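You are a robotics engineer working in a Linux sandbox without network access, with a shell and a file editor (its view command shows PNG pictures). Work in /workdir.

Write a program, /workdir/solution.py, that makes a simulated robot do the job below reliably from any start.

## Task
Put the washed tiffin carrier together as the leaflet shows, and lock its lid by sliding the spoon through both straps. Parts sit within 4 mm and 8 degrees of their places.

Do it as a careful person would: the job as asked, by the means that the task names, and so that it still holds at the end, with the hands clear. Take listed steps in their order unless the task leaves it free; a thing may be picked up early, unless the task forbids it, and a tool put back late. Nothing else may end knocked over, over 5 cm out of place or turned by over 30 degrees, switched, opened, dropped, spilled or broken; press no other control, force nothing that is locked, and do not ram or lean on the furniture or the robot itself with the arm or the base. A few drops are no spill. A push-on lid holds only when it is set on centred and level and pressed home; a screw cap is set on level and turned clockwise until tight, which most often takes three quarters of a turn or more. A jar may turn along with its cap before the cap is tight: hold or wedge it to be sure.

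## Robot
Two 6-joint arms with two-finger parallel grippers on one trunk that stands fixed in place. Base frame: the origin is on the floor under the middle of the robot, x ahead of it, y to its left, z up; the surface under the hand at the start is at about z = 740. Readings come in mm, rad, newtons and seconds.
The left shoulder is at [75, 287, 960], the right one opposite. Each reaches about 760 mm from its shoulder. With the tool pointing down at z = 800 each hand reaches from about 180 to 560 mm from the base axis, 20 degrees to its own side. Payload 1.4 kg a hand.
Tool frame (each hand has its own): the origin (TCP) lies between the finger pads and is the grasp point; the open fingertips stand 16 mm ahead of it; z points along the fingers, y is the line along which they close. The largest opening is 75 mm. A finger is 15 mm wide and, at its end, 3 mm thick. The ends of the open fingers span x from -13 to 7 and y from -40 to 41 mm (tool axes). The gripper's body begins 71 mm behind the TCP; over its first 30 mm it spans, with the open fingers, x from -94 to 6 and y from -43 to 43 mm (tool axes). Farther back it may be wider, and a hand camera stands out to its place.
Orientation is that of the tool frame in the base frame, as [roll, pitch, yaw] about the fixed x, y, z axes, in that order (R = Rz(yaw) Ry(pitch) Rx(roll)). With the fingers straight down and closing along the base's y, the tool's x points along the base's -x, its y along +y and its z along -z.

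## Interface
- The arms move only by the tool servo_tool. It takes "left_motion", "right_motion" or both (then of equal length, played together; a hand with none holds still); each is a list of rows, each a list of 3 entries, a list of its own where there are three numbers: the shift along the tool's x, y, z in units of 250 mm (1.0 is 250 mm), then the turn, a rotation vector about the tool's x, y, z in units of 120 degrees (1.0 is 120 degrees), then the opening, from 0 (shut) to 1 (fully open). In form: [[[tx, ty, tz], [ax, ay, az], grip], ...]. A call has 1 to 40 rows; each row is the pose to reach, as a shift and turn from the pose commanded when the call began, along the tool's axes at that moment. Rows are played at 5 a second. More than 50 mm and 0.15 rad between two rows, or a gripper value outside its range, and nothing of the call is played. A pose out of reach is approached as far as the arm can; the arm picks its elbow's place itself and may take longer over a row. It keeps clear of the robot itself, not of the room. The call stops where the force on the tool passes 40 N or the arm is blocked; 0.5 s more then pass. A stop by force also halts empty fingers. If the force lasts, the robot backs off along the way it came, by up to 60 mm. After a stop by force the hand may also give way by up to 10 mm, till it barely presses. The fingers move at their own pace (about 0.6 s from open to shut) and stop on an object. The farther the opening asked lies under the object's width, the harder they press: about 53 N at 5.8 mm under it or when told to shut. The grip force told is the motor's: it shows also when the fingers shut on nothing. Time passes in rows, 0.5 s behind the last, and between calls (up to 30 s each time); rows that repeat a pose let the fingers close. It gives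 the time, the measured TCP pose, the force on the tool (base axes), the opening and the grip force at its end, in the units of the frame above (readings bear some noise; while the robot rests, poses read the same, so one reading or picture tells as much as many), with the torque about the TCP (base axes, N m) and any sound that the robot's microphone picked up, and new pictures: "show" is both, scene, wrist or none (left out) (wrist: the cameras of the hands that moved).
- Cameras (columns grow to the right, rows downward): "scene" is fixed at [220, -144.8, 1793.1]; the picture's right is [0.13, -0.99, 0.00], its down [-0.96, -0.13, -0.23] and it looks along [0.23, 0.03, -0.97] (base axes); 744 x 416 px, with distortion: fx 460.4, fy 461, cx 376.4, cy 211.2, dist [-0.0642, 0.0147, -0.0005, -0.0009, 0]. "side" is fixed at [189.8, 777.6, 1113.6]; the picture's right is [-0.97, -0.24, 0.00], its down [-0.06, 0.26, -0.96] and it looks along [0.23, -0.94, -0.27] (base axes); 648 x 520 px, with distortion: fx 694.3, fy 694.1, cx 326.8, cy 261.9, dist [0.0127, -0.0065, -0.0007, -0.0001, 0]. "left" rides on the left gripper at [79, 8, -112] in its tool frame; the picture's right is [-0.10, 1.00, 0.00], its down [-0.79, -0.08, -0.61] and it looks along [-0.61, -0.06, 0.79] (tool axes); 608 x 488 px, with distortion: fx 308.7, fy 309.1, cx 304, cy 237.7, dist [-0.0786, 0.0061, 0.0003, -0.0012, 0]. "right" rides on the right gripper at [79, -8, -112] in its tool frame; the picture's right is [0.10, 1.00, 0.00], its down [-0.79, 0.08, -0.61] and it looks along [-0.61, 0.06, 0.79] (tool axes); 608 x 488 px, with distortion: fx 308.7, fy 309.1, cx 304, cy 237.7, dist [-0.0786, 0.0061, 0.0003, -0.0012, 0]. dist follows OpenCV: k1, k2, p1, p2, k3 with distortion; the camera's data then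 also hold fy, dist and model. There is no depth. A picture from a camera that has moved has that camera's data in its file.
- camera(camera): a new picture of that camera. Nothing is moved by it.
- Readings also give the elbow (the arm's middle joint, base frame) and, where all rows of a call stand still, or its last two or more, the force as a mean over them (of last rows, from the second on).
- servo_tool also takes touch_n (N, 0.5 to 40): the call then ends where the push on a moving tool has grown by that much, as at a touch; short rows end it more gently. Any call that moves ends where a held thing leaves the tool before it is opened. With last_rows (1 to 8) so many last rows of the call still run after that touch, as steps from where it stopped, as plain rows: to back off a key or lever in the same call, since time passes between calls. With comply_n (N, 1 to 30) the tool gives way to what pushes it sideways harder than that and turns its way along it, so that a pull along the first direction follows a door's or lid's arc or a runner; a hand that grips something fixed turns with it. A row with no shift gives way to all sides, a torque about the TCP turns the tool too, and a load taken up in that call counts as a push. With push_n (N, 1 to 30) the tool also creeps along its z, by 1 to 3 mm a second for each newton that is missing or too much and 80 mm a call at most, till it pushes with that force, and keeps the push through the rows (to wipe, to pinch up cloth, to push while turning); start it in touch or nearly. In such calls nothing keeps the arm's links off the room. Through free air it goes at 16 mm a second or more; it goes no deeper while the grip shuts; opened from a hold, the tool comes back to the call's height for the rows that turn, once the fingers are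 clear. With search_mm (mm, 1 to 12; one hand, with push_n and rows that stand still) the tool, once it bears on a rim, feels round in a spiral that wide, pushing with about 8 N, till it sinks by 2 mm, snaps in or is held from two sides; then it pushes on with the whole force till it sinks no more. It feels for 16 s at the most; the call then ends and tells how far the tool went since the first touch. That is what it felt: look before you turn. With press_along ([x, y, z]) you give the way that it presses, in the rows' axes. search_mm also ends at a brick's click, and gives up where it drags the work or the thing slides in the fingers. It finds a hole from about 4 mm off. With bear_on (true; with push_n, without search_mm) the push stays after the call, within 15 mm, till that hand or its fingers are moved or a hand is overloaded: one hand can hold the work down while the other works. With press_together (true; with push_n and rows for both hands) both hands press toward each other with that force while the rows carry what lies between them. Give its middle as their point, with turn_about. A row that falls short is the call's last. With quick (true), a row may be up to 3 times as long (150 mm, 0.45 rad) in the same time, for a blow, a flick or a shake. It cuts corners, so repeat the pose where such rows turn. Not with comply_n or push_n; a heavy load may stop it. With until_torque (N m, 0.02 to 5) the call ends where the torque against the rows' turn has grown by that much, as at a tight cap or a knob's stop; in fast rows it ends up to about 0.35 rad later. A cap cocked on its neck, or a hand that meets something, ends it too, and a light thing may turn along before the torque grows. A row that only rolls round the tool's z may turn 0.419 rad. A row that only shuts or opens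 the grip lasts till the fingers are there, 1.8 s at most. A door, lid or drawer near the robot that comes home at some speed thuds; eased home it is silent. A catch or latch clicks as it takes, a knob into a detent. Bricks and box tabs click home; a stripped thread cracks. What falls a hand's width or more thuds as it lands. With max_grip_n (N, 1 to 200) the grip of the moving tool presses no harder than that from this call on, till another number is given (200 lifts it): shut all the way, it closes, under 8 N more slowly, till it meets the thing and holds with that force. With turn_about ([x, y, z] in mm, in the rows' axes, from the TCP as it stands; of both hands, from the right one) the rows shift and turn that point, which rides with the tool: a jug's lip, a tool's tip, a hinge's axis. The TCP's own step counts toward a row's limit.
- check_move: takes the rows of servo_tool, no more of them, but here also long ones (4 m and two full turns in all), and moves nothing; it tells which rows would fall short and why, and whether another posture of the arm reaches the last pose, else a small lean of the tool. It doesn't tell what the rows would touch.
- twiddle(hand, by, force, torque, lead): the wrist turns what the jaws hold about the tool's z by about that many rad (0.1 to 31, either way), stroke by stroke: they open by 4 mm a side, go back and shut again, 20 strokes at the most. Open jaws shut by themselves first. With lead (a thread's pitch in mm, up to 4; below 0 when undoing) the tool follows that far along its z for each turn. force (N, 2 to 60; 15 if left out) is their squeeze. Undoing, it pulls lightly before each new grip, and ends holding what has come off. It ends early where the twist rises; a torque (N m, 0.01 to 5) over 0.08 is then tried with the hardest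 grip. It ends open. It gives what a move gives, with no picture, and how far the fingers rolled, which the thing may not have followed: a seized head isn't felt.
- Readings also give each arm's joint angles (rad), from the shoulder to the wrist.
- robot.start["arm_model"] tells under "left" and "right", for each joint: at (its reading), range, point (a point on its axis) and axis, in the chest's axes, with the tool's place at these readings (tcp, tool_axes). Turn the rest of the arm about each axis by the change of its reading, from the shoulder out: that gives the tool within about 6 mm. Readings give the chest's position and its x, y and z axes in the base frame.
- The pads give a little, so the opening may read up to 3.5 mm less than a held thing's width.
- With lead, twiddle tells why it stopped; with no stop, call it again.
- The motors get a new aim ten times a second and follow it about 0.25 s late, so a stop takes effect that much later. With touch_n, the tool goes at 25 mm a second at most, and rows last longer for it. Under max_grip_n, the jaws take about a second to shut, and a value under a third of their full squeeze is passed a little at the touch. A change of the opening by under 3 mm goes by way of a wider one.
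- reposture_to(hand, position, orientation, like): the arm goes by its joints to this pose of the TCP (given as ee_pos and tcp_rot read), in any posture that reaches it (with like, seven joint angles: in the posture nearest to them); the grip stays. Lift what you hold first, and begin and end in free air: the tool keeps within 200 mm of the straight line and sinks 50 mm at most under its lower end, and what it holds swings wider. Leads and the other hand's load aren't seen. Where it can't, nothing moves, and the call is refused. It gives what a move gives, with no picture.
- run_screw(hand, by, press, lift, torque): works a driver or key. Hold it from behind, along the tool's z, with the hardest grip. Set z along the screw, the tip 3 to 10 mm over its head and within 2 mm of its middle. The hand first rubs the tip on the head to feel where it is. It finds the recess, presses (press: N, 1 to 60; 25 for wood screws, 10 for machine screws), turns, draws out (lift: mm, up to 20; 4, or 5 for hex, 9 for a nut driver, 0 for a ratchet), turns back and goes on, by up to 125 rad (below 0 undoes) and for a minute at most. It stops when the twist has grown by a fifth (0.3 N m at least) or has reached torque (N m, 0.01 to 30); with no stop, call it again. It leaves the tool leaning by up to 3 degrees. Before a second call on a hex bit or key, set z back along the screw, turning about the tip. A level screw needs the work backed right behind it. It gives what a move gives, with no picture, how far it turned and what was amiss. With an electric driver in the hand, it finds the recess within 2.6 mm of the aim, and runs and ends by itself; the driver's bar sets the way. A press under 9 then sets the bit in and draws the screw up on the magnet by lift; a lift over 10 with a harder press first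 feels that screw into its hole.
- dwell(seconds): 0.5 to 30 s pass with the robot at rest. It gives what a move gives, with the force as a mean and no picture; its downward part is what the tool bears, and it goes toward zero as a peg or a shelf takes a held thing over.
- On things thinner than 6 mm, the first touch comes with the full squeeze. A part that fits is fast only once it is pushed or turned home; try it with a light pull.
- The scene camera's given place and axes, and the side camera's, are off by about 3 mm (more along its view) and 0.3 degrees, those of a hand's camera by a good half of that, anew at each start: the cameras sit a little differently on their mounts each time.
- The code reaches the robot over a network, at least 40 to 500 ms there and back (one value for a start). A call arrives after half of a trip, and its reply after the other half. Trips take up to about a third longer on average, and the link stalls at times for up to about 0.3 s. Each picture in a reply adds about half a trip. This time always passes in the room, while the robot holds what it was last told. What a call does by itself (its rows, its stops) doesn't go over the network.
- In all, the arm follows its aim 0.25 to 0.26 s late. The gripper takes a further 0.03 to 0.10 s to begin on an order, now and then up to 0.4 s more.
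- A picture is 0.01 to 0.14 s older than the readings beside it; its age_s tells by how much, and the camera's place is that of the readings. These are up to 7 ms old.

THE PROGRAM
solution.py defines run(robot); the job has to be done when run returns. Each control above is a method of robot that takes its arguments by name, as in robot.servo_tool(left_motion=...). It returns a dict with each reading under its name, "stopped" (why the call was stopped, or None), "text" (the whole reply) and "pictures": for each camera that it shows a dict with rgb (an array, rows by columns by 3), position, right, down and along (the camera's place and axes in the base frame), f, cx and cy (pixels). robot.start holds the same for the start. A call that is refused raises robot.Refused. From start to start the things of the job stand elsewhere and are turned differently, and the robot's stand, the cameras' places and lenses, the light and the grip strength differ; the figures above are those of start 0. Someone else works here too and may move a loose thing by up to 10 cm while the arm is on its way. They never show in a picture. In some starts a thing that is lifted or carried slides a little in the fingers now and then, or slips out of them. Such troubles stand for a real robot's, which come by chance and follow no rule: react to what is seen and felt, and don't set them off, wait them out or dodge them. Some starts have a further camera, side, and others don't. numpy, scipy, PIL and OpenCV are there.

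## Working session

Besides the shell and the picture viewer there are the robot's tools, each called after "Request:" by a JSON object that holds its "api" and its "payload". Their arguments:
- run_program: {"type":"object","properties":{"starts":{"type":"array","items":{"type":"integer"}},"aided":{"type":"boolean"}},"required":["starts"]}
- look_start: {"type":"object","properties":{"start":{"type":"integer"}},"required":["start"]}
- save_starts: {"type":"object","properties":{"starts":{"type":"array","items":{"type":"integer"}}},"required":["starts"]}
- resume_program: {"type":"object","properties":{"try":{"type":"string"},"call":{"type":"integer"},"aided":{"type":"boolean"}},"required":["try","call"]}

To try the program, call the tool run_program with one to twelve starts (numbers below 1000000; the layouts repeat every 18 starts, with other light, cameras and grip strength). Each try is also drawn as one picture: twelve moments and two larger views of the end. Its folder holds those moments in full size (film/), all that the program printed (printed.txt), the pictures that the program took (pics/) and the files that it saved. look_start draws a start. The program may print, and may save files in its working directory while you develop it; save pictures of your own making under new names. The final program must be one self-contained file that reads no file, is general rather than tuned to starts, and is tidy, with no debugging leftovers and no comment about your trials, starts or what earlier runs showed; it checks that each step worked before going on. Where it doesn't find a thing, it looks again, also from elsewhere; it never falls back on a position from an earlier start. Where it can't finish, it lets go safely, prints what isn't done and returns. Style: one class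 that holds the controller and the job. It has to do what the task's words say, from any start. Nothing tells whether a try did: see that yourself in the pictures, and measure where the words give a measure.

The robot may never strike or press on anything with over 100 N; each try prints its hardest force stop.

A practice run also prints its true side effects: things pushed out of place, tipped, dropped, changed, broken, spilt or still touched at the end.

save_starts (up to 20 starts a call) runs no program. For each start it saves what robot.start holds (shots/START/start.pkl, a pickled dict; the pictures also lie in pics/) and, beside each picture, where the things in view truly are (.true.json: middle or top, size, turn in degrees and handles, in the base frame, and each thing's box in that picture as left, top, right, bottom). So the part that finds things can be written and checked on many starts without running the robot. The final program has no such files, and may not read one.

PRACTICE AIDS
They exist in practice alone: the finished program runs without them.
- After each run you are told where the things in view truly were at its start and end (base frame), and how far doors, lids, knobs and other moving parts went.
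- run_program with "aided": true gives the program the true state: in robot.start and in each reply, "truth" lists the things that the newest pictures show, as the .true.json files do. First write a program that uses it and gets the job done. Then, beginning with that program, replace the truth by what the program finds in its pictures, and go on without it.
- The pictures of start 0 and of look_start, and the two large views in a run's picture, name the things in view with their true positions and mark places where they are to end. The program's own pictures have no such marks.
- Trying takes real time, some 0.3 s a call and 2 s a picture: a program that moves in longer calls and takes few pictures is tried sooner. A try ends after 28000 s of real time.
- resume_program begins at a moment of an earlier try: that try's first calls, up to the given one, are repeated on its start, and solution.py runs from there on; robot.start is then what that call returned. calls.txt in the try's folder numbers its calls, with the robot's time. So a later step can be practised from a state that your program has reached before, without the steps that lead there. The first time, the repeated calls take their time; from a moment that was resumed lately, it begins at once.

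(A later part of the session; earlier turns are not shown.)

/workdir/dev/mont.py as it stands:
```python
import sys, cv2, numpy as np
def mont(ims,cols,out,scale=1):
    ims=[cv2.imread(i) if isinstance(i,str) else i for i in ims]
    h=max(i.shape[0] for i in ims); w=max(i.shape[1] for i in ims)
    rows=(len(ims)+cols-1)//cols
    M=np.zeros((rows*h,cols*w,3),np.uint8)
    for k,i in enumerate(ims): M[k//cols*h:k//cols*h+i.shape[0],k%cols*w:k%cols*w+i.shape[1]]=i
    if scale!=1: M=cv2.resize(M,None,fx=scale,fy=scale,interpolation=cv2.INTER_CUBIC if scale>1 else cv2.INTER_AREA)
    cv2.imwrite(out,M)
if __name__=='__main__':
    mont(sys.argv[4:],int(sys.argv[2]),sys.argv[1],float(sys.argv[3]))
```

```bash
cd /workdir && ls && ls runs | tail -15 && sed -n 30,80p runs/033_start37/log.txt | cut -c1-260
```

```text
dev
pics
runs
shots
solution.py
src
start0
v
032_start26
032_start27
032_start29
032_start30
032_start41
033_start21
033_start25
033_start28
033_start31
033_start32
033_start33
033_start34
033_start35
033_start37
033_start38
      divider hold [-11.6 -17.3 26.4] lean 0.7 tilt 1
   fit#8 scene OK fra:154/84/83 gre:123/81/89 rac:52/88/0 yel:124/81/89 cup:85/82/0 lid:82/89/89 spo:57/88/88
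   settle [-1.8 0.1 -2.4][-0.1 0.7 -0.1] x1 [-1.4 -0.9 -1.4][-0.1 0.4 -0.3]
   put [-1.6 0.8 1.7][0.1 0.7 -0.0] F [-0.1, 0.4, 4.6]
   grip left 20 -> 20.0 0.0
   fit#9 left OK div:68/85/0
  > pick frame  c39 t86
   plan frame 0.6 left [-64 3 135] tilt 40 [444 4 740] 0.0s
   fit#10 left OK fra:54/78/78
   fit#11 scene OK fra:60/81/79 gre:122/81/89 rac:63/88/0 div:64/80/0 cup:85/81/0 lid:82/89/89 spo:57/88/88
   fit#12 left OK fra:71/75/74
   settle [2.5 -0.8 1.1][0.3 0.1 0.0]
   settle [0.2 0.7 0.1][-0.0 -0.0 0.0]
   grip left 0 -> 2.8 51.7
   fit#13 left OK fra:88/81/79
      frame hold [-64.7 2.5 134.7] lean 1.3 tilt 1
  plan frame 0.0 left [-65 3 135] tilt 40 [444 4 740] 0.0s
  > set_down frame  c52 t106
   fit#14 left FAIL fra?84/40/37
   fit#14 left FAIL fra?81/43/40
   fit#14 left FAIL fra?84/39/36 yel?47/26/1
   !! lost sight of the frame
> recover c55 t112
 grip left 0 -> 2.8 51.1
 fit#15 left FAIL fra?83/41/38
 fit#15 left OK fra:106/49/48 yel?45/26/2
    frame hold [-63.5 15.3 133.5] lean 9.8 tilt 7
 STOP at [523.0 343.8 925.3][3.3 11.2 131.1]
 !! the left hand did not get there: stopped in row 19 (left hand): the held thing left the tool; the commanded pose is now the measured one
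> recover c60 t125
 grip left 0 -> 0.0 38.3
 grip left 36 -> 36.0 0.1
 grip left 36 -> 36.0 0.1
 JUMP yellow [587.0, 261.0, 763.0] -19.0 -> [576.0, 207.0, 763.0] -71.0 0
 JUMP red [398.0, 324.0, 763.0] -161.0 -> [385.0, 323.0, 763.0] -156.0 0
 fit#16 scene OK fra?125/36/41 gre:122/81/89 rac:63/88/0 yel?136/27/26 div:64/81/0 red?138/45/44 cup:85/82/0 lid:82/89/89 spo:57/88/88
 > find frame,yellow,red c67 t140
  > search scene  frame,yellow,red c69 t141
   fit#17 scene OK fra?125/36/41 gre:122/81/89 rac:63/88/0 yel?136/27/27 div:64/81/0 red?138/43/41 cup:85/83/0 lid:82/89/89 spo:57/88/88
   fit#17 scene OK fra?125/36/41 yel?136/27/27 red:139/79/87
   fit#17 scene OK fra?125/36/41 yel:138/80/89
   fit#17 scene FAIL fra?99/25/29
   fit#17 scene FAIL fra?103/30/37
   fit#17 scene FAIL fra?123/37/36
   fit#17 scene FAIL fra?134/30/35
   fit#17 scene FAIL fra?99/25/29
   fit#17 scene FAIL fra?103/30/37
   fit#17 scene FAIL fra?123/37/36
   fit#17 scene FAIL fra?134/30/35
  fit#18 left OK gre:128/74/82 rac:63/88/0 yel:143/77/84 div:40/75/0 red:57/67/87 cup:86/82/0 spo:58/87/87
  > search left  frame c72 t153
```

```bash
cd /workdir && cat src/g_job.py
```

```text
# ---------------------------------------------------------------- the robot and its job

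PARKED = np.array([1.3, -0.3, 1.9, 1.3, 0.0, 0.0])
GEAR_PLAY = 0.0025  # rad
STIFFNESS = np.array([80, 80, 80, 10, 10, 10]) * 1000.0  # N mm per rad
STATION = np.array([425.0, -20.0])  # both arms reach well over a frame that stands here
FULL_OPENING = 75.0

# Standard deviations of a pose (mm, rad): of a part just found, just pushed, just grasped, and sliding in the fingers.
FOUND = (6, 6, 0.3, 0.003, 0.003, 0.1)
BY_REST = (8, 8, 6, 0.05, 0.05, 0.1)
RELEASED = (1.5, 1.5, 1, 0.015, 0.015, 0.03)
UNSETTLED = (6, 6, 6, 0.12, 0.12, 0.15)
PUSHED = (3, 3, 0.05, 0.001, 0.001, 0.04)
SHAKEN = (0.8, 0.8, 0, 0, 0, 0.008)
GRASPED = (2, 2.5, 2, 0.06, 0.06, 0.08)
SLID = (1.5, 0.4, 1.5, 0.015, 0.04, 0.015)

# How nearly a pose has to be met (mm, rad): by the fingers, by a part on its way and as it lands,
# by ears on the straps, by the spoon's tip before a slot and on its way in, and by its shaft in both slots.
FOR_FINGERS = np.array([1.5, 1.0, 1.5, 0.02, 0.03, 0.03])
FOR_PART = np.array([0.8, 0.8, 2.0, 0.025, 0.025, 0.03])
FOR_LANDING = np.array([0.7, 0.7, 1.1, 0.02, 0.02, 0.03])
FOR_EARS = np.array([0.5, 1.2, 2.0, 0.03, 0.02, 0.02])
FOR_TIP = np.array([2.5, 1.0, 0.5, 0.06, 0.01, 0.012])
FOR_THRUST = np.array([2.0, 1.5, 0.4, 0.1, 0.04, 0.03])
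FOR_SHAFT = np.array([0.9, 3.0, 3.0, 0.1, 0.04, 0.04])


class TiffinPacker:
    """Keeps a belief of where arms, cameras and parts truly are, moves by it, and puts the carrier together.

    A step that does not work out raises RuntimeError; the part is then looked for and tried again.
    """

    def __init__(self, robot):
        self.robot, self.reading = robot, robot.start
        self.joints = {hand: inverse(hand, self.read_tool(hand)) for hand in HANDS}
        self.commands = dict(self.joints)
        self.past_headings = {hand: self.joints[hand][0] for hand in HANDS}
        self.leads = {hand: np.array([DEAD_BAND, DEAD_BAND]) for hand in HANDS}
        self.openings = {hand: self.reading[hand + "_grip_width"] for hand in HANDS}
        self.jolted = set()

        pictures = robot.start["pictures"]
        self.gains = {camera: colour_gains(pictures[camera]) for camera in ("scene", *HANDS)}
        self.poses = {hand + " camera": inv(self.read_tool(hand)) @ camera_pose(pictures[hand]) for hand in HANDS}
        self.poses["scene camera"] = camera_pose(pictures["scene"])
        self.parents = {"left camera": "left", "right camera": "right", "scene camera": None}
        doubts = {"left": ARM_DOUBT, "right": ARM_DOUBT, "scene camera": [3, 3, 5, 0.006, 0.006, 0.006],
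                  **{name: np.zeros(6) for name in ("left camera", "right camera", *SHAPES)}}
        ends = np.cumsum([len(doubt) for doubt in doubts.values()])
        self.slots = {name: slice(end - len(doubt), end) for (name, doubt), end in zip(doubts.items(), ends)}
        self.errors = np.zeros(ends[-1])
        self.doubt = np.diag(np.concatenate(list(doubts.values())) ** 2)
        self.table = self.bare = self.clutter = self.rest = None
        self.clear_opening = FULL_OPENING
        self.done, self.tried, self.alarms, self.gone = [], [], [], set()

    # ------------------------------------------------------------ the belief

    def read_tool(self, hand):
        axes = Rotation.from_euler("xyz", self.reading[hand + "_tcp_rot"]).as_matrix()
        return pose(self.reading[hand + "_ee_pos"], axes)

    def note(self, reading):
        """Takes in where the joints have got to; the first, which bears no weight, coasts on within its play."""
        self.reading = reading
        for hand in HANDS:
            joints = self.joints[hand] = inverse(hand, self.read_tool(hand))
            turned = np.clip(joints[0] - self.past_headings[hand], -GEAR_PLAY, GEAR_PLAY)
            self.past_headings[hand] = joints[0] - turned
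            joints[0] += 0.4 * turned

    def locate(self, name, errors):
        """The pose of a hand, camera or part in the base frame, and its twist for each of the errors."""
        if name is None:
            return np.eye(4), np.zeros((6, len(errors)))
        slot = self.slots[name]
        parent, motion = self.locate(self.parents.get(name), errors)
        if name in HANDS:
            motion[:, slot] = error_twists(name, self.joints[name])
            return true_tool(name, self.joints[name], errors[slot]), motion
        where = parent @ self.poses[name] @ nudge(errors[slot])
        motion[:, slot] = twists(where)
        return where, motion

    def where(self, name):
        return self.locate(name, self.errors)[0]

    def in_frame(self, name):
        return inv(self.where("frame")) @ self.where(name)

    def known(self):
        return [name for name in SHAPES if name in self.poses]

    def with_contents(self, name):
        return [name, *(other for other in self.known() if self.parents[other] == name)]

    def top(self):
        """What the frame looks like from above: its topmost tin or the lid, once it holds any."""
        return next((name for name in reversed(self.done) if name in EAR_UNDERSIDE), "frame")

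    def load(self, hand):
        return next((name for name in self.known() if self.parents[name] == hand), None)

    def transform(self, slot, rows):
        """Replaces some errors by the given linear blend of all errors."""
        self.errors[slot] = rows @ self.errors
        self.doubt[slot] = rows @ self.doubt
        self.doubt[:, slot] = self.doubt @ rows.T

    def loosen(self, name, spread, pivot=None):
        """Allows for a part having moved, by a spread that is given in the axes of the pivot."""
        effect = inv(twists(self.where(name))) @ twists(self.where(pivot or name)) * spread
        self.doubt[self.slots[name], self.slots[name]] += effect @ effect.T

    def jostle(self):
        """Allows for the frame having been pushed, and its tins within their play."""
        self.loosen("frame", PUSHED)
        for name in self.done:
            self.loosen(name, SHAKEN)

    def assume(self, name, where, spread, parent=None):
        self.poses[name], self.parents[name] = where, parent
        self.transform(self.slots[name], np.zeros((6, len(self.errors))))
        self.loosen(name, spread)

    def attach(self, name, parent, spin=0.0):
        """From now on a part moves with a hand, with the frame or with nothing; spin renames its axes."""
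        (where, motion), (base, base_motion) = self.locate(name, self.errors), self.locate(parent, self.errors)
        where = where @ turn(z=spin)
        self.transform(self.slots[name], inv(twists(where)) @ (motion - base_motion))
        self.errors[self.slots[name]] = 0
        self.poses[name], self.parents[name] = inv(base) @ where, parent

    def snapshot(self):
        return dict(self.poses), dict(self.parents), self.errors.copy(), self.doubt.copy()

    def restore(self, snapshot):
        self.poses, self.parents, self.errors, self.doubt = (item.copy() for item in snapshot)

    # ------------------------------------------------------------ seeing

    def picture(self, camera):
        self.note(self.robot.dwell(seconds=0.5))
        return balanced(self.robot.camera(camera=camera)["pictures"][camera], self.gains[camera])

    def expect(self, camera, picture, errors):
        """The edges that a picture should show, and by how many pixels each of the errors moves them."""
        eye, eye_motion = self.locate(camera + " camera", errors)
        places, motions = zip(*(self.locate(name, errors) for name in self.known()))
        bodies, screens = [(SHAPES[name], inv(eye) @ place) for name, place in zip(self.known(), places)], []
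        for hand in HANDS:
            screens += hand_screens(self.locate(hand, errors)[0], self.reading[hand + "_grip_width"])
            if camera == "scene":
                screens += arm_screens(hand, self.joints[hand])
        edges = visible_edges(picture, bodies, [(shape, inv(eye) @ place) for shape, place in screens])
        pull = edges.pull @ eye[:3, :3].T
        wrench = np.c_[pull, np.cross(carry(eye, edges.middle), pull)]
        return edges, np.einsum("ni,nij->nj", wrench, (np.array(motions) - eye_motion)[edges.owner])

    def fit(self, camera, picture, wanted=()):
        """If a picture shows the wanted parts, corrects the belief by it and gives the support of each part seen."""
        names = self.known()
        values, vectors = np.linalg.eigh(self.doubt)
        root, z = vectors * np.sqrt(np.maximum(values, 0)), np.zeros(len(values))
        spread = None
        for share in (1.0, 0.6, 0.0, 0.0):
            edges, design = self.expect(camera, picture, self.errors + root @ z)
            if len(design) < 12:
                return {}
            design = design @ root
            own = edges.owner == np.arange(len(names))[:, None]
            spread = spread or max(np.percentile(norm(design[rows], axis=1), 85) for rows in own if rows.any())
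            wide = np.clip(spread * share, 1.5, 18)
            offsets, merits = edge_candidates(picture, edges, int(2.7 * wide))
            blur = np.hypot(0.9, 0.3 * norm(edges.pull, axis=1, keepdims=True))
            design, offsets = design / blur, offsets / blur
            weights = 0.5 * np.minimum(1, norm(edges.along, axis=1) / 8)
            weights *= np.minimum(1, 50 / (own @ weights + 1e-9))[edges.owner]
            some = slice(None, None, len(design) // 400 + 1 if share else 1)
            tries, finest = (int(25 * wide), 1.2) if share else (1, 0.8)
            z, trust = match_edges(design[some], offsets[some], merits[some], weights[some], z, tries,
                                   np.geomspace(0.8 + 0.4 * wide, finest, 3))
        stack = np.isin(names, ["frame", *self.done])
        own[stack] = own[stack].any(0) & (edges.radius > 53 * bool(self.done))
        supports = np.array([support(trust[rows], edges.radius[rows], name != "frame" and not self.parents[name])
                             for name, rows in zip(names, own)])
        seen = supports > SEEN
        if not seen.any() or not all(seen[names.index(name)] for name in wanted):
            return {}
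        gone = {name for name, rows in zip(names, own) if rows.sum() >= 20 and trust[rows].mean() < GONE}
        self.gone = (self.gone | gone) - set(itertools.compress(names, seen))
        some = seen[edges.owner]
        z, trust = match_edges(design[some], offsets[some], merits[some], weights[some], z, 1, [0.8])
        stiffness = (design[some].T * trust * weights[some]) @ design[some] / 0.8 ** 2 + np.eye(len(z))
        self.errors, self.doubt = self.errors + root @ z, root @ inv(stiffness) @ root.T
        for name in names:
            self.attach(name, self.parents[name])
            self.loosen(name, (0.1, 0.1, 0.03, 3e-4, 3e-4, 1e-3))
        return {name: share for name, share in zip(names, supports) if share > SEEN}

    def look(self, camera, *wanted, picture=None):
        """Tells whether the wanted parts are seen about where they should be, allowing for more if need be."""
        picture, before = picture or self.picture(camera), self.snapshot()
        for _ in range(3):
            if self.fit(camera, picture, wanted):
                return True
            for name in wanted:
                if self.parents[name] in HANDS:
                    self.loosen(name, 4 * np.array(SLID), self.parents[name])
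                else:
                    self.loosen(name, FOUND if name == "frame" else UNSETTLED)
        self.restore(before)
        return False

    def sight(self, hand, name):
        """Finds a standing part again, and tells whether the hand's camera did so without any arm moving."""
        picture = self.picture(hand)
        if self.look(hand, name, picture=picture) or self.search(hand, picture, [name]):
            return True
        self.find([name])
        return False

    def check_table(self):
        """Makes sure that no standing part has left its place, as far as the cameras see past the arms."""
        self.fit("scene", self.picture("scene"))
        for name in sorted(self.gone):
            if not self.parents[name] and self.alarms.count(name) < 2:
                self.alarms.append(name)
                raise RuntimeError(f"the {name} is not where it was")

    def search(self, camera, picture, names):
        """Looks all over a picture for parts that stand on the table; gives the names of those it finds."""
        seen = self.fit(camera, picture) if self.known() else {}
        taken = [name for name in seen if name not in names and not self.parents[name]]
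        eye, maps = self.where(camera + " camera"), paint_maps(picture)

        def free(name, places):
            for other in taken:
                places = places[norm(places[:, :2] - self.where(other)[:2, 3], axis=1) > CORES[name] + CORES[other]]
            return places

        def guesses(name):
            shown = self.top() if name == "frame" else name
            rise = SEATS[shown] if shown != name else 0
            places = free(name, GRID[self.table]) + (0, 0, REST_HEIGHT if name == "spoon" else rise)
            return [(score, name, shift(z=-rise) @ where) for score, where in spot(picture, eye, maps, shown, places)]

        for enough in (SURE, LIKELY):
            for _, name, where in sorted((guess for name in names if name not in taken for guess in guesses(name)),
                                         key=lambda guess: -guess[0]):
                if (name not in taken and len(free(name, where[None, :3, 3]))
                        and self.try_out(camera, picture, name, where, enough)):
                    taken.append(name)
        return [name for name in names if name in taken]

    def try_out(self, camera, picture, name, where, enough):
        """Keeps a guess at a part's pose if the picture bears it out well enough."""
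        before, spread = self.snapshot(), FOUND
        if name == "frame" and name in self.poses and where[:2, 0] @ self.where(name)[:2, 0] < 0:
            where = where @ turn(z=np.pi)
        if name == "spoon" and self.rest is not None:
            if part_gap(carry(inv(where), self.rest), name).min() > 0:
                where = on_table(name, *where[:2, 3], yaw_of(where))
            else:
                where, spread = shift(z=-4) @ where, BY_REST
        self.assume(name, where, spread)
        if (self.fit(camera, picture, [name]).get(name, 0) > enough
                and (name not in TINS or tin_at(picture, self.where(camera + " camera"), self.where(name)) == name)):
            return True
        self.restore(before)
        return False

    def view_of(self, hand, name):
        """Brings a hand's camera to where it looks steeply down on a part, as near as the arm reaches."""
        x, y, z = self.where(name)[:3, 3] - ROOT[hand]
        reach, level = np.clip(np.hypot(x, y) - 75, 260, 430), max(z + 70, TABLE + STRAP_TOP + 40 - ROOT[hand][2])
        self.travel(hand, looking_down(hand, np.arctan2(y, x), reach, level))
< truncated lines 281-620 >
...oses[name])
        self.glide(hand, tool, step, learn=tolerance is not None)
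        if tolerance is not None:
            self.settle(hand, tool, goal @ spot_on, tolerance)

    def set_down(self, name, plan):
        """Stands a held part on the table."""
        hand = plan.hand
        goal = shift(z=max(0, TABLE + 2 - carry(plan.goal @ plan.hold, FINGERTIPS)[:, 2].min())) @ plan.goal
        self.come_over(hand, goal @ plan.hold, 60)
        self.check_hold(hand, name)
        self.check_table()
        self.put(hand, name, shift(z=5) @ goal, 2 * FOR_PART)
        self.put(hand, name, shift(z=-2) @ goal)
        self.grip(hand, self.clear_opening)
        where = self.where(name)
        self.assume(name, on_table(name, *where[:2, 3], yaw_of(where)), FOUND)
        self.rise(hand, 70)
        self.sight(hand, name)

    def middles(self, name):
        """What a part has to be centred on: the frame, and the tin too if it lies loose in one."""
        others = ["frame", self.top()] if name in INSERTS else ["frame"]
        return np.array([self.in_frame(other)[:2, 3] for other in others])

    def seat(self, name, x=0.0, y=0.0, z=0.0):
        return self.where("frame") @ shift(*self.middles(name).mean(0) + (x, y), SEATS[name] + z)

    def height(self, name):
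        return self.in_frame(name)[2, 3] - SEATS[name]

    def thread(self, hand, name):
        """Brings both ears of a held tin or lid down over the straps."""
        ears, touch = shift(z=EAR_UNDERSIDE[name]), STRAP_TOP - EAR_UNDERSIDE[name] - SEATS[name]
        for aside in (0, 0, 1.2, -1.2):
            self.put(hand, name, self.seat(name, z=touch + 6), 2 * FOR_EARS, ears)
            self.check_hold(hand, name, "frame")
            self.put(hand, name, self.seat(name, aside, z=touch + 3), FOR_EARS, ears)
            self.put(hand, name, self.seat(name, aside, z=touch - 7))
            self.jostle()
            self.check_hold(hand, name, "frame")
            if self.height(name) + STRAP_OUTSIDE * abs(self.in_frame(name)[2, 0]) < touch - 2:
                return
        raise RuntimeError(f"the ears of the {name} do not go over the straps")

    def centre(self, hand, name, height, tolerance):
        """Brings a held part to some height over its seat, after a look from just above that."""
        self.put(hand, name, self.seat(name, z=height + 4), 1.5 * tolerance)
        self.jostle()
        self.loosen(name, SLID, hand)
        self.fit(hand, self.picture(hand))
        self.put(hand, name, self.seat(name, z=height), tolerance)

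    def lower(self, hand, name):
        """Lowers a held part between the straps; one without ears is not pressed down, which would make it skid."""
        self.come_over(hand, self.seat(name) @ inv(self.poses[name]), STRAP_TOP + 20 - SEATS[name])
        self.check_hold(hand, name, "frame")
        self.put(hand, name, self.seat(name, z=STRAP_TOP + 8 - SEATS[name]), 3 * FOR_PART)
        if name in EAR_UNDERSIDE:
            self.thread(hand, name)
        if self.height(name) > 55:
            self.centre(hand, name, 45, FOR_PART)
        if name in INSERTS:
            self.centre(hand, name, 1.3, FOR_LANDING)
            return
        if self.height(name) > 18:
            self.centre(hand, name, 8, FOR_PART)
        for x, y in ((0, 0), (0, 2.5), (0, -2.5), (2, 0), (-2, 0)):
            self.put(hand, name, self.seat(name, x, y, -3))
            if self.height(name) < 1.8:
                break

    def stand_by(self, helper, hand):
        """Brings the free hand's camera to where it sees both slots from the side."""
        slots = self.seat("spoon", 25)
        tools, costs = [], []
        views = itertools.product(range(-150, 151, 15), (15, 22, 30), (230, 255, 280), (30, 40, 50, 60))
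        for bearing, rise, distance, tilt in views:
            eye = rings([distance * np.cos(rise * DEG)], distance * np.sin(rise * DEG), [bearing])[0]
            tools.append(slots @ pose(eye) @ pointing((bearing + 180) * DEG, tilt * DEG) @ shift(-79, 0, 112))
            costs.append(((abs(bearing) - 95) / 25) ** 2 + rise / 15 + distance / 60 + max(66 - rise - tilt, 0))
        postures = self.joints_for(helper, np.array(tools))
        others = [carry(self.seat("spoon", x) @ inv(self.poses["spoon"]), HAND_BULK) for x in (0, 80, SPOON_START)]
        obstacles = np.concatenate([self.obstacles(), *others])
        for k in np.argsort(costs + strain(postures)):
            if (leeway(postures[k]) > 0 and room(tools[k], postures[k, 5], FULL_OPENING, obstacles) > 18
                    and trunk_slack(helper, postures[k], FULL_OPENING) > 14):
                self.openings[helper] = FULL_OPENING
                self.doubt[self.slots[helper], self.slots[helper]] += np.diag(0.4 * ARM_DOUBT) ** 2
                return self.travel(helper, postures[k], alone=False)
        raise RuntimeError("no place to watch the spoon from")

    def check_spoon(self, hand, helper):
        """Places the spoon by both cameras: its own hand's sees best across, the helper's in height and length."""
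        self.jostle()
        self.check_hold(hand, "spoon")
        self.loosen("spoon", (1, 0, 1, 0, 0.02, 0))
        if not self.look(helper, "spoon", "frame"):
            raise RuntimeError("lost sight of the spoon or the frame")

    def locks(self, name):
        """Whether a part is the spoon, and so near a slot that it may only be moved along itself."""
        x, y, _ = self.in_frame(name)[:3, 3]
        return name == "spoon" and abs(x) < SPOON_START - 10 and abs(y) < 25 and abs(self.height(name)) < 15

    def through(self, strap_face):
        """Whether the spoon's tip has passed a strap, and that by its slot."""
        x, y, z = carry(inv(self.in_frame("spoon")), (strap_face, 0, SEATS["spoon"] + SLOT_PLAY))
        return x > 4 - SPOON_TIP and abs(y) < 6 and abs(z) < 6

    def slide(self, hand, name):
        """Slides the held spoon through the near strap, under the handle and through the far strap."""
        tip, helper = shift(-SPOON_TIP), HANDS[hand == "left"]
        if not self.locks(name):
            self.come_over(hand, self.seat(name, SPOON_START) @ inv(self.poses[name]), 20)
        self.stand_by(helper, hand)
        self.check_spoon(hand, helper)
        for strap_face in (STRAP_OUTSIDE, -STRAP_INSIDE):
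            touch, lifts = strap_face + SPOON_TIP, [0, 0, 1.2, -1.2]
            while not self.through(strap_face):
                if not lifts:
                    raise RuntimeError("the spoon does not go into the slot")
                lift = SLOT_PLAY + lifts.pop(0)
                if self.in_frame(name)[0, 3] < touch + 3:
                    self.put(hand, name, self.where(name) @ shift(touch + 12 - self.in_frame(name)[0, 3]))
                self.put(hand, name, self.seat(name, touch + 12, z=lift), 2 * FOR_TIP, tip, 8)
                self.check_spoon(hand, helper)
                self.put(hand, name, self.seat(name, touch + 5, z=lift), FOR_TIP, tip)
                inside = self.seat(name, touch - 8, z=lift)
                self.settle(hand, inside @ inv(self.poses[name]), inside @ tip, FOR_THRUST, 1)
                self.check_spoon(hand, helper)
        for _ in range(3):
            if abs(self.in_frame(name)[0, 3]) > 1.3:
                self.put(hand, name, self.seat(name, z=1), FOR_SHAFT)
                self.check_spoon(hand, helper)

    def sits(self, name):
        where = self.in_frame(name)
        rise, lean = (3.5, 6 * DEG) if name == "spoon" else (2.4, 2.5 * DEG)
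        return (norm(where[:2, 3] - self.middles(name), axis=1).max() < (2.8 if name == "cup" else 3.2)
                and abs(self.height(name)) < rise and lean_of(where) < lean
                and abs(wrap(yaw_of(where), 2 * np.pi / FOLDS[name])) < 6 * DEG)

    def install(self, name):
        """Takes a part from wherever it is to its place in the frame, and tells whether it sits there."""
        if self.with_contents("frame") == ["frame"] and not any(self.station_frame() for _ in range(4)):
            raise RuntimeError("the frame does not stand where it can be filled")
        if self.parents[name] == "frame" and self.inspect(name):
            return True
        if self.parents[name] not in HANDS:
            self.pick(name, self.seats(name))
        plan = self.route(name, self.seats(name))
        if not plan.direct:
            self.set_down(name, plan)
            return False
        hand = plan.hand
        self.attach(name, hand, yaw_of(self.where("frame")) - yaw_of(plan.goal))
        (self.slide if name == "spoon" else self.lower)(hand, name)
        self.grip(hand, self.clear_opening)
        self.attach(name, "frame")
        self.loosen(name, RELEASED)
        self.jostle()
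        self.rise(hand, max(60, TABLE + STRAP_TOP + 25 - self.where(hand)[2, 3]))
        return all(self.look(camera, name) for camera in (HANDS if name == "spoon" else [hand])) and self.sits(name)

    def inspect(self, name):
        """Takes a second look, from both sides, at a part in the frame that did not seem to sit."""
        seen = False
        self.loosen(name, 2 * np.array(RELEASED))
        for hand in HANDS:
            self.view_of(hand, name)
            seen |= self.look(hand, name)
        if not seen:
            self.attach(name, None)
            raise RuntimeError(f"the {name} is not seen in the frame")
        return self.sits(name)

    def move_to(self, name, goals):
        if self.parents[name] not in HANDS:
            self.pick(name, goals)
        self.set_down(name, self.route(name, goals))

    def station_frame(self):
        """Tells whether the frame stands free, in reach of both arms and in line with the spoon; else sees to it."""
        efforts = {name: self.effort(name) for name in ORDER[:-1] if self.parents[name] is None}
        in_way = {name: ndimage.distance_transform_edt(~footprint(self.points_of(name)), CELL) < 76 for name in efforts}
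        frame, spoon = self.where("frame"), self.where("spoon")
        by_bowl = np.min([norm(GRID - carry(spoon, (x, 0, 0)), axis=2) for x in (100, 160)], 0) < 130
        cost = ((norm(GRID[..., :2] - STATION, axis=2) / 45) ** 2 + 8 * by_bowl
                + sum(in_way[name] * (1.3 + effort / 10) for name, effort in efforts.items()))
        room_cost = cost + 100 * (self.elbow_room("frame", *efforts) < 70)
        bowl_side = np.pi / 2 * np.sign(spoon[1, 0])
        here = np.unravel_index(norm(GRID - frame[:3, 3], axis=2).argmin(), cost.shape)
        good = (not self.parents["frame"] and cost[here] < room_cost.min() + 2.5
                and abs(wrap(yaw_of(frame) - bowl_side, np.pi)) < 35 * DEG)
        cell = here if good else np.unravel_index(ndimage.maximum_filter(room_cost, 3).argmin(), cost.shape)
        station = GRID[cell][:2]
        if not self.parents["frame"]:
            hemmed = self.hemmed_in(on_table("frame", *station, yaw_of(frame) if good else bowl_side), efforts)
            to_clear = [name for name in efforts if in_way[name][cell] or name in hemmed]
            if to_clear or not good:
                for name in [*filter(None, map(self.load, HANDS)), *to_clear]:
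                    self.move_to(name, self.spare_places(name, station))
        if not good:
            goals = [(on_table("frame", *station, side + off * DEG), (off / 15) ** 2)
                     for side in (bowl_side, -bowl_side) for off in range(-30, 31, 10)]
            self.move_to("frame", [(goal, shift(z=40) @ goal, dislike) for goal, dislike in goals])
        elif np.cos(yaw_of(frame) - bowl_side) < 0:
            self.attach("frame", None, np.pi)
        return good

    def back_off(self, hand):
        """Brings a hand, with what it holds, into free air; gives the name of a part that it has lost."""
        name = self.load(hand)
        self.grip(hand, self.openings[hand])
        lost = name if self.is_empty(hand) else None
        if lost:
            self.attach(name, None)
        elif name:
            self.loosen(name, SLID, hand)
            self.look(hand, name)
            if self.locks(name):
                self.put(hand, name, self.where(name) @ shift(SPOON_START - self.in_frame(name)[0, 3]))
        if not self.load(hand):
            self.grip(hand, max(self.openings[hand], self.clear_opening))
        lowest = self.where(self.load(hand) or hand)[2, 3]
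        self.rise(hand, TABLE + STRAP_TOP + 20 - lowest)
        return lost

    def recover(self):
        """After a mishap: lifts the hands clear and finds out where everything is."""
        for hand in HANDS:
            if not self.is_parked(hand):
                lost = self.back_off(hand)
                if lost in ORDER and norm(self.in_frame(lost)[:2, 3]) < 30:
                    self.assume(lost, shift(z=SEATS[lost]) @ turn(z=yaw_of(self.in_frame(lost))), UNSETTLED, "frame")
                    if not self.look(hand, lost):
                        self.attach(lost, None)
        self.take_stock()

    def take_stock(self):
        """Checks that the standing parts are where they are believed to be, and finds those that are not."""
        self.park(*HANDS)
        picture = self.picture("scene")
        seen = self.fit("scene", picture)
        missing = [name for name in self.known() if name not in seen and not self.parents[name]]
        if missing:
            self.find(missing)

    def insist(self, name):
        """Works at one part till it sits."""
        troubles = []
        for _ in range(8):
            try:
                if troubles and troubles[-1]:
                    self.recover()
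                if troubles[-2:] == [True, True] and self.parents[name] in HANDS:
                    self.move_to(name, self.spare_places(name))
                if self.install(name):
                    return
                troubles.append(False)
            except (RuntimeError, self.robot.Refused) as trouble:
                print(f"Trying again: {trouble}.")
                troubles.append(True)
        raise RuntimeError(f"the {name} could not be put in its place")

    def let_go(self):
        """Sets down whatever the hands still hold, and takes them out of the way."""
        for hand in HANDS:
            with contextlib.suppress(RuntimeError, self.robot.Refused):
                if not self.is_parked(hand):
                    self.back_off(hand)
                if name := self.load(hand):
                    self.move_to(name, self.spare_places(name))
                self.park(hand)

    def run(self):
        try:
            self.survey()
            for name in ORDER:
                self.insist(name)
                self.done.append(name)
            self.park(*HANDS)
        except (RuntimeError, self.robot.Refused) as trouble:
            self.let_go()
            print(f"Stopped: {trouble}. Not done: {', '.join(name for name in ORDER if name not in self.done)}.")


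def run(robot):
    TiffinPacker(robot).run()
```

```bash
cd /workdir && sed -n 280,622p src/g_job.py
```

```text
        self.travel(hand, looking_down(hand, np.arctan2(y, x), reach, level))

    def view_from_above(self, hand, heading):
        self.travel(hand, looking_down(hand, heading, 330, 40))
        return self.picture(hand)

    def find(self, names):
        """Finds parts with the scene camera, and what that does not show with the hands' cameras."""
        self.park(*HANDS)
        picture = self.picture("scene")
        if self.table is None:
            eye = self.where("scene camera")
            self.table = table_cells(picture, eye, paint_maps(picture))[1]
        missing = set(names) - set(self.search("scene", picture, names))
        for heading, hand in itertools.product((0.6, 0.0, -0.4), HANDS):
            if missing:
                view = self.view_from_above(hand, heading if hand == "right" else -heading)
                self.fit(hand, view)
                missing -= set(self.search(hand, view, sorted(missing)))
                self.park(hand)
        if missing:
            raise RuntimeError("cannot find: " + ", ".join(sorted(missing)))
        return picture

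    def survey(self):
        """Finds the parts, the bare table and the things to keep off, and lets each arm learn its errors."""
        picture = self.find(list(SHAPES))
        eye = self.where("scene camera")
        self.bare = table_cells(picture, eye, paint_maps(picture))[0]
        self.rest = carry(self.where("spoon"), SPOON_REST)
        for points in [self.rest, *(self.points_of(name) for name in SHAPES)]:
            hidden = eye[:3, 3] + (points - eye[:3, 3]) * (TABLE - eye[2, 3]) / (points[:, 2:] - eye[2, 3])
            self.bare |= ndimage.binary_dilation(footprint(hidden), iterations=2) & self.table
        self.clutter = np.r_[clutter(self.bare), self.rest]
        self.bare &= ~footprint(self.rest)
        for hand, heading in zip(HANDS, (-0.6, 0.6)):
            self.fit(hand, self.view_from_above(hand, heading))

    # ------------------------------------------------------------ moving

    def send(self, hand, commands):
        """Plays commanded postures as rows."""
        way, before = [self.commands[hand]], self.joints[hand]
        for command in commands:
            move = inv(forward(hand, way[-1])) @ forward(hand, command)
            count = int(max(norm(move[:3, 3]) / 46, norm(rotvec(move)) / 0.14)) + 1
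            way += list(np.linspace(way[-1], command, count + 1)[1:])
        grip, trouble = min(1.0, self.openings[hand] / FULL_OPENING), None
        while len(way) > 1 and not trouble:
            rows = [as_row(move, grip) for move in inv(forward(hand, way[0])) @ forward(hand, way[1:41])]
            self.note(self.robot.servo_tool(**{hand + "_motion": rows}))
            way = way[len(rows):]
            self.commands[hand], trouble = way[0], self.reading["stopped"]
            if "out of reach" in self.reading["text"]:
                self.jolted.add(hand)
                if (abs(way[0] - self.joints[hand]) > DEAD_BAND + 0.035).any():
                    trouble = trouble or "the robot is in its own way"
        kept = np.exp(-abs(self.joints[hand] - before).max() / 0.5)
        wander = self.slots[hand].start + np.arange(18, 24)
        self.transform(wander, kept * np.eye(len(self.errors))[wander])
        self.doubt[wander, wander] += (1 - kept ** 2) * WANDER ** 2
        if trouble:
            self.commands[hand] = self.joints[hand]
            self.jolted.add(hand)
            raise RuntimeError(f"the {hand} hand did not get there: {trouble}")

    def sag(self, hand, joints):
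        """How far the weight of what a hand carries pulls each joint from its command."""
        name = self.load(hand)
        if not name:
            return np.zeros(6)
        weight = sum(WEIGHTS[part] for part in self.with_contents(name))
        return weight * levers(*linkage(hand, joints), self.poses[name][:3, 3]) / STIFFNESS

    def follow(self, hand, way, learn=True):
        """Moves through postures, leading each joint by as much as its friction holds it back.

        In the end the leads are taken back, so that the friction holds each joint still.
        """
        commands, last, sense = [], self.joints[hand], np.zeros(6)
        down, up = self.leads[hand]
        for joints in way:
            moving = abs(joints - last) > np.where(np.sign(joints - last) == sense, 0, 0.0008)
            sense, last = np.where(moving, np.sign(joints - last), sense), np.where(moving, joints, last)
            at_rest = last + (up - down) / 2 - self.sag(hand, last)
            commands.append(at_rest + sense * (up + down) / 2)
        self.send(hand, np.clip(commands + commands[-1:] * 5 + [at_rest], JOINT_LOW, JOINT_HIGH))
        if learn and hand not in self.jolted:
            short = np.clip((way[-1] - self.joints[hand]) * sense, -0.008, 0.008)
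            leads = self.leads[hand] + 0.4 * short * np.array([sense < 0, sense > 0])
            self.leads[hand] = np.clip(leads, DEAD_BAND - 0.016, DEAD_BAND + 0.016)

    def resync(self, hand):
        """After a stop it is not known what the arm was last told, so it is told to be where it is."""
        if hand in self.jolted:
            here = self.read_tool(hand)
            try:
                self.reading = self.robot.reposture_to(hand=hand, position=self.reading[hand + "_ee_pos"],
                                                       orientation=self.reading[hand + "_tcp_rot"],
                                                       like=self.reading[hand + "_joint angles"])
            except self.robot.Refused:
                return
            self.commands[hand] = inverse(hand, here)
            self.jolted.discard(hand)
            self.grip(hand, self.openings[hand])

    def grip(self, hand, opening):
        self.openings[hand] = opening
        self.send(hand, [self.commands[hand]] * 4)

    def joints_for(self, hand, tool):
        return true_inverse(hand, tool, self.errors[self.slots[hand]])

    def glide(self, hand, tool, step=20, learn=True):
        """Moves the tool to a pose in a straight line."""
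        start = self.where(hand)
        move = inv(start) @ tool
        way = self.joints_for(hand, np.array([start @ nudge(part * np.r_[move[:3, 3], rotvec(move)])
                                              for part in np.linspace(0, 1, 7)[1:]]))
        if leeway(way).min() < -0.03:
            raise RuntimeError(f"the {hand} hand does not reach")
        self.follow(hand, paced(hand, [self.joints[hand], *way], step), learn)

    def settle(self, hand, tool, spot_on, tolerance, tries=8):
        """Trims the tool's pose till it is met at a given spot, with as few joints as will do."""
        scale = inv(twists(spot_on)) / tolerance[:, None]
        for _ in range(tries):
            miss = inv(spot_on) @ tool @ inv(self.where(hand)) @ spot_on
            miss = np.r_[miss[:3, 3], rotvec(miss)] / tolerance
            if abs(miss).max() < 1:
                break
            _, points, axes = linkage(hand, self.joints[hand])
            joints = trim(self.joints[hand], scale @ np.c_[np.cross(points, axes), axes].T, miss)
            self.follow(hand, np.linspace(self.joints[hand], joints, 4)[1:], learn=tries > 1)

    def points_of(self, name):
        return carry(self.where(name), OUTLINES[name])

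    def obstacles(self, *apart_from):
        ignored = [other for name in apart_from if name for other in self.with_contents(name)]
        points = [self.points_of(name) for name in self.known() if name not in ignored]
        return np.concatenate([TRUNK, *points] + [self.clutter] * (self.clutter is not None))

    def travel(self, hand, joints, alone=True):
        """Goes to a posture by the lowest way that keeps the hand and its load off everything else."""
        other, name = HANDS[hand == "left"], self.load(hand)
        if alone:
            self.park(other)
        self.resync(hand)
        load = name and (name, self.poses[name])
        obstacles = np.r_[self.obstacles(name), carry(self.where(other), HAND_BULK)]
        ways = []
        for level in range(800, 1050, 30):
            postures = raised(hand, self.joints[hand], level) + raised(hand, joints, level)[::-1]
            way = np.r_[[postures[0]], paced(hand, postures, 20)]
            tools = true_tool(hand, way, self.errors[self.slots[hand]])
            gaps = np.array([room(tool, q[5], self.openings[hand], obstacles, load) for tool, q in zip(tools, way)])
            steps = np.arange(len(way))
            wanted = np.minimum(22, np.minimum(gaps[0] + 3 * steps, gaps[-1] + 3 * steps[::-1]) - 2)
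            ways.append(((np.maximum(wanted - gaps, 0) ** 2).sum() + level / 10, level, postures))
            if (gaps >= wanted).all():
                break
        self.follow(hand, paced(hand, min(ways)[2], 25 if name else 36))

    def is_parked(self, hand):
        return abs(self.joints[hand] - PARKED).max() < 0.1

    def park(self, *hands):
        """Takes hands out of the way; one that carries something stays over its side of the table."""
        for hand in hands:
            if self.load(hand):
                self.travel(hand, np.r_[0, raised(hand, self.joints[hand], 960)[-1][1:]], alone=False)
            elif not self.is_parked(hand):
                self.travel(hand, PARKED, alone=False)

    def come_over(self, hand, tool, rise):
        """Travels to above a pose of the tool, or as near to that as the arm reaches."""
        joints = np.clip(self.joints_for(hand, tool), JOINT_LOW, JOINT_HIGH)
        self.travel(hand, raised(hand, joints, forward(hand, joints)[2, 3] + rise)[-1])

    def rise(self, hand, by):
        level = forward(hand, self.joints[hand])[2, 3] + max(by, 5)
        self.follow(hand, paced(hand, raised(hand, self.joints[hand], level), 18))

    # ------------------------------------------------------------ planning

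    def seats(self, name):
        """The poses in the frame that a part may be brought to, and how high over them it has to come in."""
        seat = self.where("frame") @ shift(z=SEATS[name])
        if name == "spoon":
            return [(seat, seat @ shift(SPOON_START, 0, 20), 0)]
        turned = [seat @ turn(z=spin) for spin in np.linspace(0, 2 * np.pi, min(FOLDS[name], 24), endpoint=False)]
        return [(goal, shift(z=STRAP_TOP + 12 - SEATS[name]) @ goal, 0) for goal in turned]

    def plan(self, name, source, goals):
        """The best hand and hold to take a part from a pose, or as it is held, to one of some goals; or None."""
        holder = self.parents[name] if self.parents[name] in HANDS and source is None else None
        options = grasps(name)
        if holder:
            options = SimpleNamespace(holds=inv(self.poses[name])[None], openings=[self.clear_opening], costs=[0])
        ends, entries, costs = map(np.array, zip(*goals))
        obstacles, ranked = self.obstacles(name), []
        for hand in [holder] if holder else HANDS:
            total = costs[:, None] + options.costs + np.maximum(*(
                strain(self.joints_for(hand, poses[:, None] @ options.holds)) for poses in (ends, entries)))
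            if not holder:
                total += np.maximum(*(strain(self.joints_for(hand, shift(z=z) @ source @ options.holds))
                                      for z in (0, hover(name) + 5)))
            ranked += [(total[g, k], hand, g, k) for g, k in np.argwhere(np.isfinite(total))]

        def squeeze(hand, k, start, end):
            tools = np.linspace(start, end, int(norm(end - start) / 25) + 2) @ options.holds[k]
            postures, opening = self.joints_for(hand, tools), options.openings[k]
            gap = min(room(tool, joints[5], opening, obstacles) for tool, joints in zip(tools, postures))
            slack = min(trunk_slack(hand, joints, opening) for joints in postures)
            return (max(14 - gap, 0) / 6) ** 2 + (max(15 - slack, 0) / 3) ** 2 if min(gap, slack) > 1.5 else np.inf

        @functools.cache
        def at_source(hand, k):
            tool = source @ options.holds[k]
            if carry(tool, FINGERTIPS)[:, 2].min() < TABLE - 4:
                return np.inf
            again = sum(np.exp(-norm((earlier - tool) * (50, 50, 50, 1)) / 25) for earlier in self.tried)
            return squeeze(hand, k, source, shift(z=35) @ source) + 2 * again

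        best, least = None, 45
        for cost, hand, g, k in sorted(ranked)[:3000]:
            if not holder and cost < least:
                cost += at_source(hand, k)
            if cost < least:
                cost += squeeze(hand, k, ends[g], entries[g])
            if cost < least:
                best = SimpleNamespace(cost=cost, hand=hand, hold=options.holds[k], opening=options.openings[k],
                                       goal=ends[g], index=g)
                least = cost - 0.2
        return best

    def route(self, name, goals):
        """A plan to one of the goals or, if that is much easier, to a place where the part can be taken anew."""
        source = None if self.parents[name] in HANDS else self.where(name)
        plan = self.plan(name, source, goals)
        if not plan or (plan.cost > 7 and not self.locks(name)):
            onward = [(place, self.plan(name, place[0], goals)) for place in self.spare_places(name)[:36]]
            stopovers = [(goal, entry, cost + plan.cost + 5) for (goal, entry, cost), plan in onward if plan]
            plan = self.plan(name, source, goals + stopovers)
        if not plan:
            raise RuntimeError(f"no way to bring the {name} to its place")
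        plan.direct = plan.index < len(goals)
        return plan

    def effort(self, name):
        """How hard it is to take up a standing part."""
        where = self.where(name)
        plan = self.plan(name, where, [(where, shift(z=40) @ where, 0)])
        return plan.cost if plan else 200

    def hemmed_in(self, stand, efforts):
        """The parts that would take far more effort once the frame has a stand and is filled as far as their turn."""
        before, names = self.snapshot(), []
        self.assume("frame", stand, FOUND)
        for name in efforts:
            if self.effort(name) > efforts[name] + 15:
                names.append(name)
            self.assume(name, shift(z=SEATS[name]), FOUND, "frame")
        self.restore(before)
        return names

    def elbow_room(self, *apart_from):
        """For each cell, the distance to the nearest thing or to the table's edge."""
        free = self.bare.copy()
        for name in self.known():
            if name not in apart_from and self.parents[name] is None:
                free &= ~footprint(self.points_of(name))
        return ndimage.distance_transform_edt(free, CELL)

    def spare_places(self, name, keep_clear=None):
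        """Goals on the bare table for a part: roomy ones, near to the part and handy for an arm."""
        spare = self.elbow_room(name) - min(SIZES[name].radius, 64)
        if keep_clear is not None:
            spare = np.minimum(spare, norm(GRID[..., :2] - keep_clear, axis=2) - 78 - max(SIZES[name].radius, 50))
        reach = np.min([norm(GRID - ROOT[hand], axis=2) for hand in HANDS], 0)
        cost = ((np.maximum(20 - spare, 0) / 10) ** 2 + np.where(spare < 3, np.inf, 0) + ((reach - 420) / 110) ** 4
                + norm(GRID - self.where(name)[:3, 3], axis=2) / 400)
        goals = []
        while cost.min() < 10 and len(goals) < 72:
            place = GRID.reshape(-1, 3)[cost.argmin()]
            for yaw in range(0, 360, 30):
                goal = on_table(name, *place[:2], yaw * DEG)
                goals.append((goal, shift(z=40) @ goal, cost.min()))
            cost[norm(GRID - place, axis=2) < 70] = np.inf
        if not goals:
            raise RuntimeError(f"no room to set the {name} down")
        return goals

    # ------------------------------------------------------------ handling

    def pick(self, name, goals):
        """Takes a part up with a hold that suits one of the goals."""
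        for _ in range(5):
            plan, source = self.route(name, goals), self.where(name)
            hand, hold, self.clear_opening = plan.hand, plan.hold, plan.opening
            self.openings[hand] = max(plan.opening, 50)
            self.tried.append(source @ hold)
            self.come_over(hand, source @ hold, 70)
            if self.sight(hand, name) and norm((self.where(name) @ hold - source @ hold)[:3, 3] * (1, 1, 3)) < 12:
                break
        else:
            raise RuntimeError(f"the {name} does not stay where it is seen")
        self.check_table()
        self.openings[hand], above = plan.opening, shift(z=hover(name))
        self.glide(hand, above @ self.where(name) @ hold)
        self.loosen(name, (1, 1, 0, 0, 0, 0.01))
        if not self.look(hand, name):
            raise RuntimeError(f"the {name} has gone")
        tool = self.where(name) @ hold
        self.settle(hand, above @ tool, above @ tool, FOR_FINGERS * (3, 2, 4, 3, 3, 3), 2)
        self.glide(hand, tool, 12)
        self.settle(hand, tool, tool, FOR_FINGERS, 4)
        if norm((self.where(hand) - tool)[:3, 3]) > 6:
            raise RuntimeError(f"the fingers do not get round the {name}")
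        self.grip(hand, 0)
        if self.is_empty(hand):
            raise RuntimeError(f"the fingers have missed the {name}")
        lift = STRAP_TOP + 12 - self.in_frame(name)[2, 3] if self.parents[name] == "frame" else 35
        self.attach(name, hand)
        self.loosen(name, GRASPED, hand)
        if not self.locks(name):
            self.rise(hand, lift)
        self.check_hold(hand, name)

    def is_empty(self, hand):
        return self.reading[hand + "_grip_width"] < 1

    def check_hold(self, hand, name, *others):
        self.loosen(name, SLID, hand)
        if not self.look(hand, name, *others):
            raise RuntimeError(f"lost sight of the {' or the '.join((name, *others))}")

    def put(self, hand, name, goal, tolerance=None, spot_on=np.eye(4), step=14):
        """Moves a held part to a pose in a straight line, and trims it there if a tolerance is given."""
        tool = goal @ inv(self.poses[name])
        self.glide(hand, tool, step, learn=tolerance is not None)
        if tolerance is not None:
```

```bash
cd /workdir && cat dev/rl.py | head -70; python3 dev/rl.py 033_start37 13,14,15
```

```text
# replay looks: python3 dev/rl.py RUN n[,n..] [crop x0,y0,x1,y1] [zoom] [raw]
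import sys,os,glob,pickle
os.environ['OPENBLAS_NUM_THREADS']='1'; sys.path.insert(0,'/workdir/dev')
from mont import mont
os.makedirs('/tmp/off',exist_ok=True); os.chdir('/tmp/off')
exec(''.join(open(f).read() for f in sorted(glob.glob('/workdir/src/*.py')))+open('/workdir/dev/debug.py').read())
np.set_printoptions(suppress=True,linewidth=200,precision=2)
def load(run,n):
    c,p,st,tr=pickle.load(open(sorted(glob.glob(f'/workdir/runs/{run}*'),key=len)[0]+'/look%03d.pkl'%n,'rb')); j=object.__new__(TiffinPacker); j.gone=set(); j.alarms=[]; j.__dict__.update(st); _G.truth=tr
    return j,c,balanced(p,j.gains[c] if hasattr(j,'gains') else colour_gains(p)),tr
def overlay(j,c,p,z=1,crop=None,raw=False):
    im=cv2.resize(p["rgb"][:,:,::-1].clip(0,255).astype(np.uint8),None,fx=z,fy=z,interpolation=cv2.INTER_CUBIC)
    if not raw and j.known():
        e=j.expect(c,p,j.errors)[0]
        for a,b in e.pixels:
            a,b=a*.7+b*.3,a*.3+b*.7
            cv2.line(im,tuple(np.round(((a+.5)*z-.5)*16).astype(int)),tuple(np.round(((b+.5)*z-.5)*16).astype(int)),(255,255,0),1,cv2.LINE_AA,4)
    if crop: im=im[int(crop[1]*z):int(crop[3]*z),int(crop[0]*z):int(crop[2]*z)]
    return im
if __name__=='__main__' and len(sys.argv)>2 and sys.argv[0].endswith('rl.py'):
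    A=sys.argv; crop=eval(A[3]) if len(A)>3 else None; z=float(A[4]) if len(A)>4 else 1; ims=[]
    for n in A[2].split(','):
        j,c,p,tr=load(A[1],int(n))
        if 'raw' not in A: j.fit(c,p)
        ims.append(overlay(j,c,p,z,crop,'raw' in A))
    mont(ims,min(len(ims),max(1,1650//ims[0].shape[1])),'/workdir/v/a.png')
```

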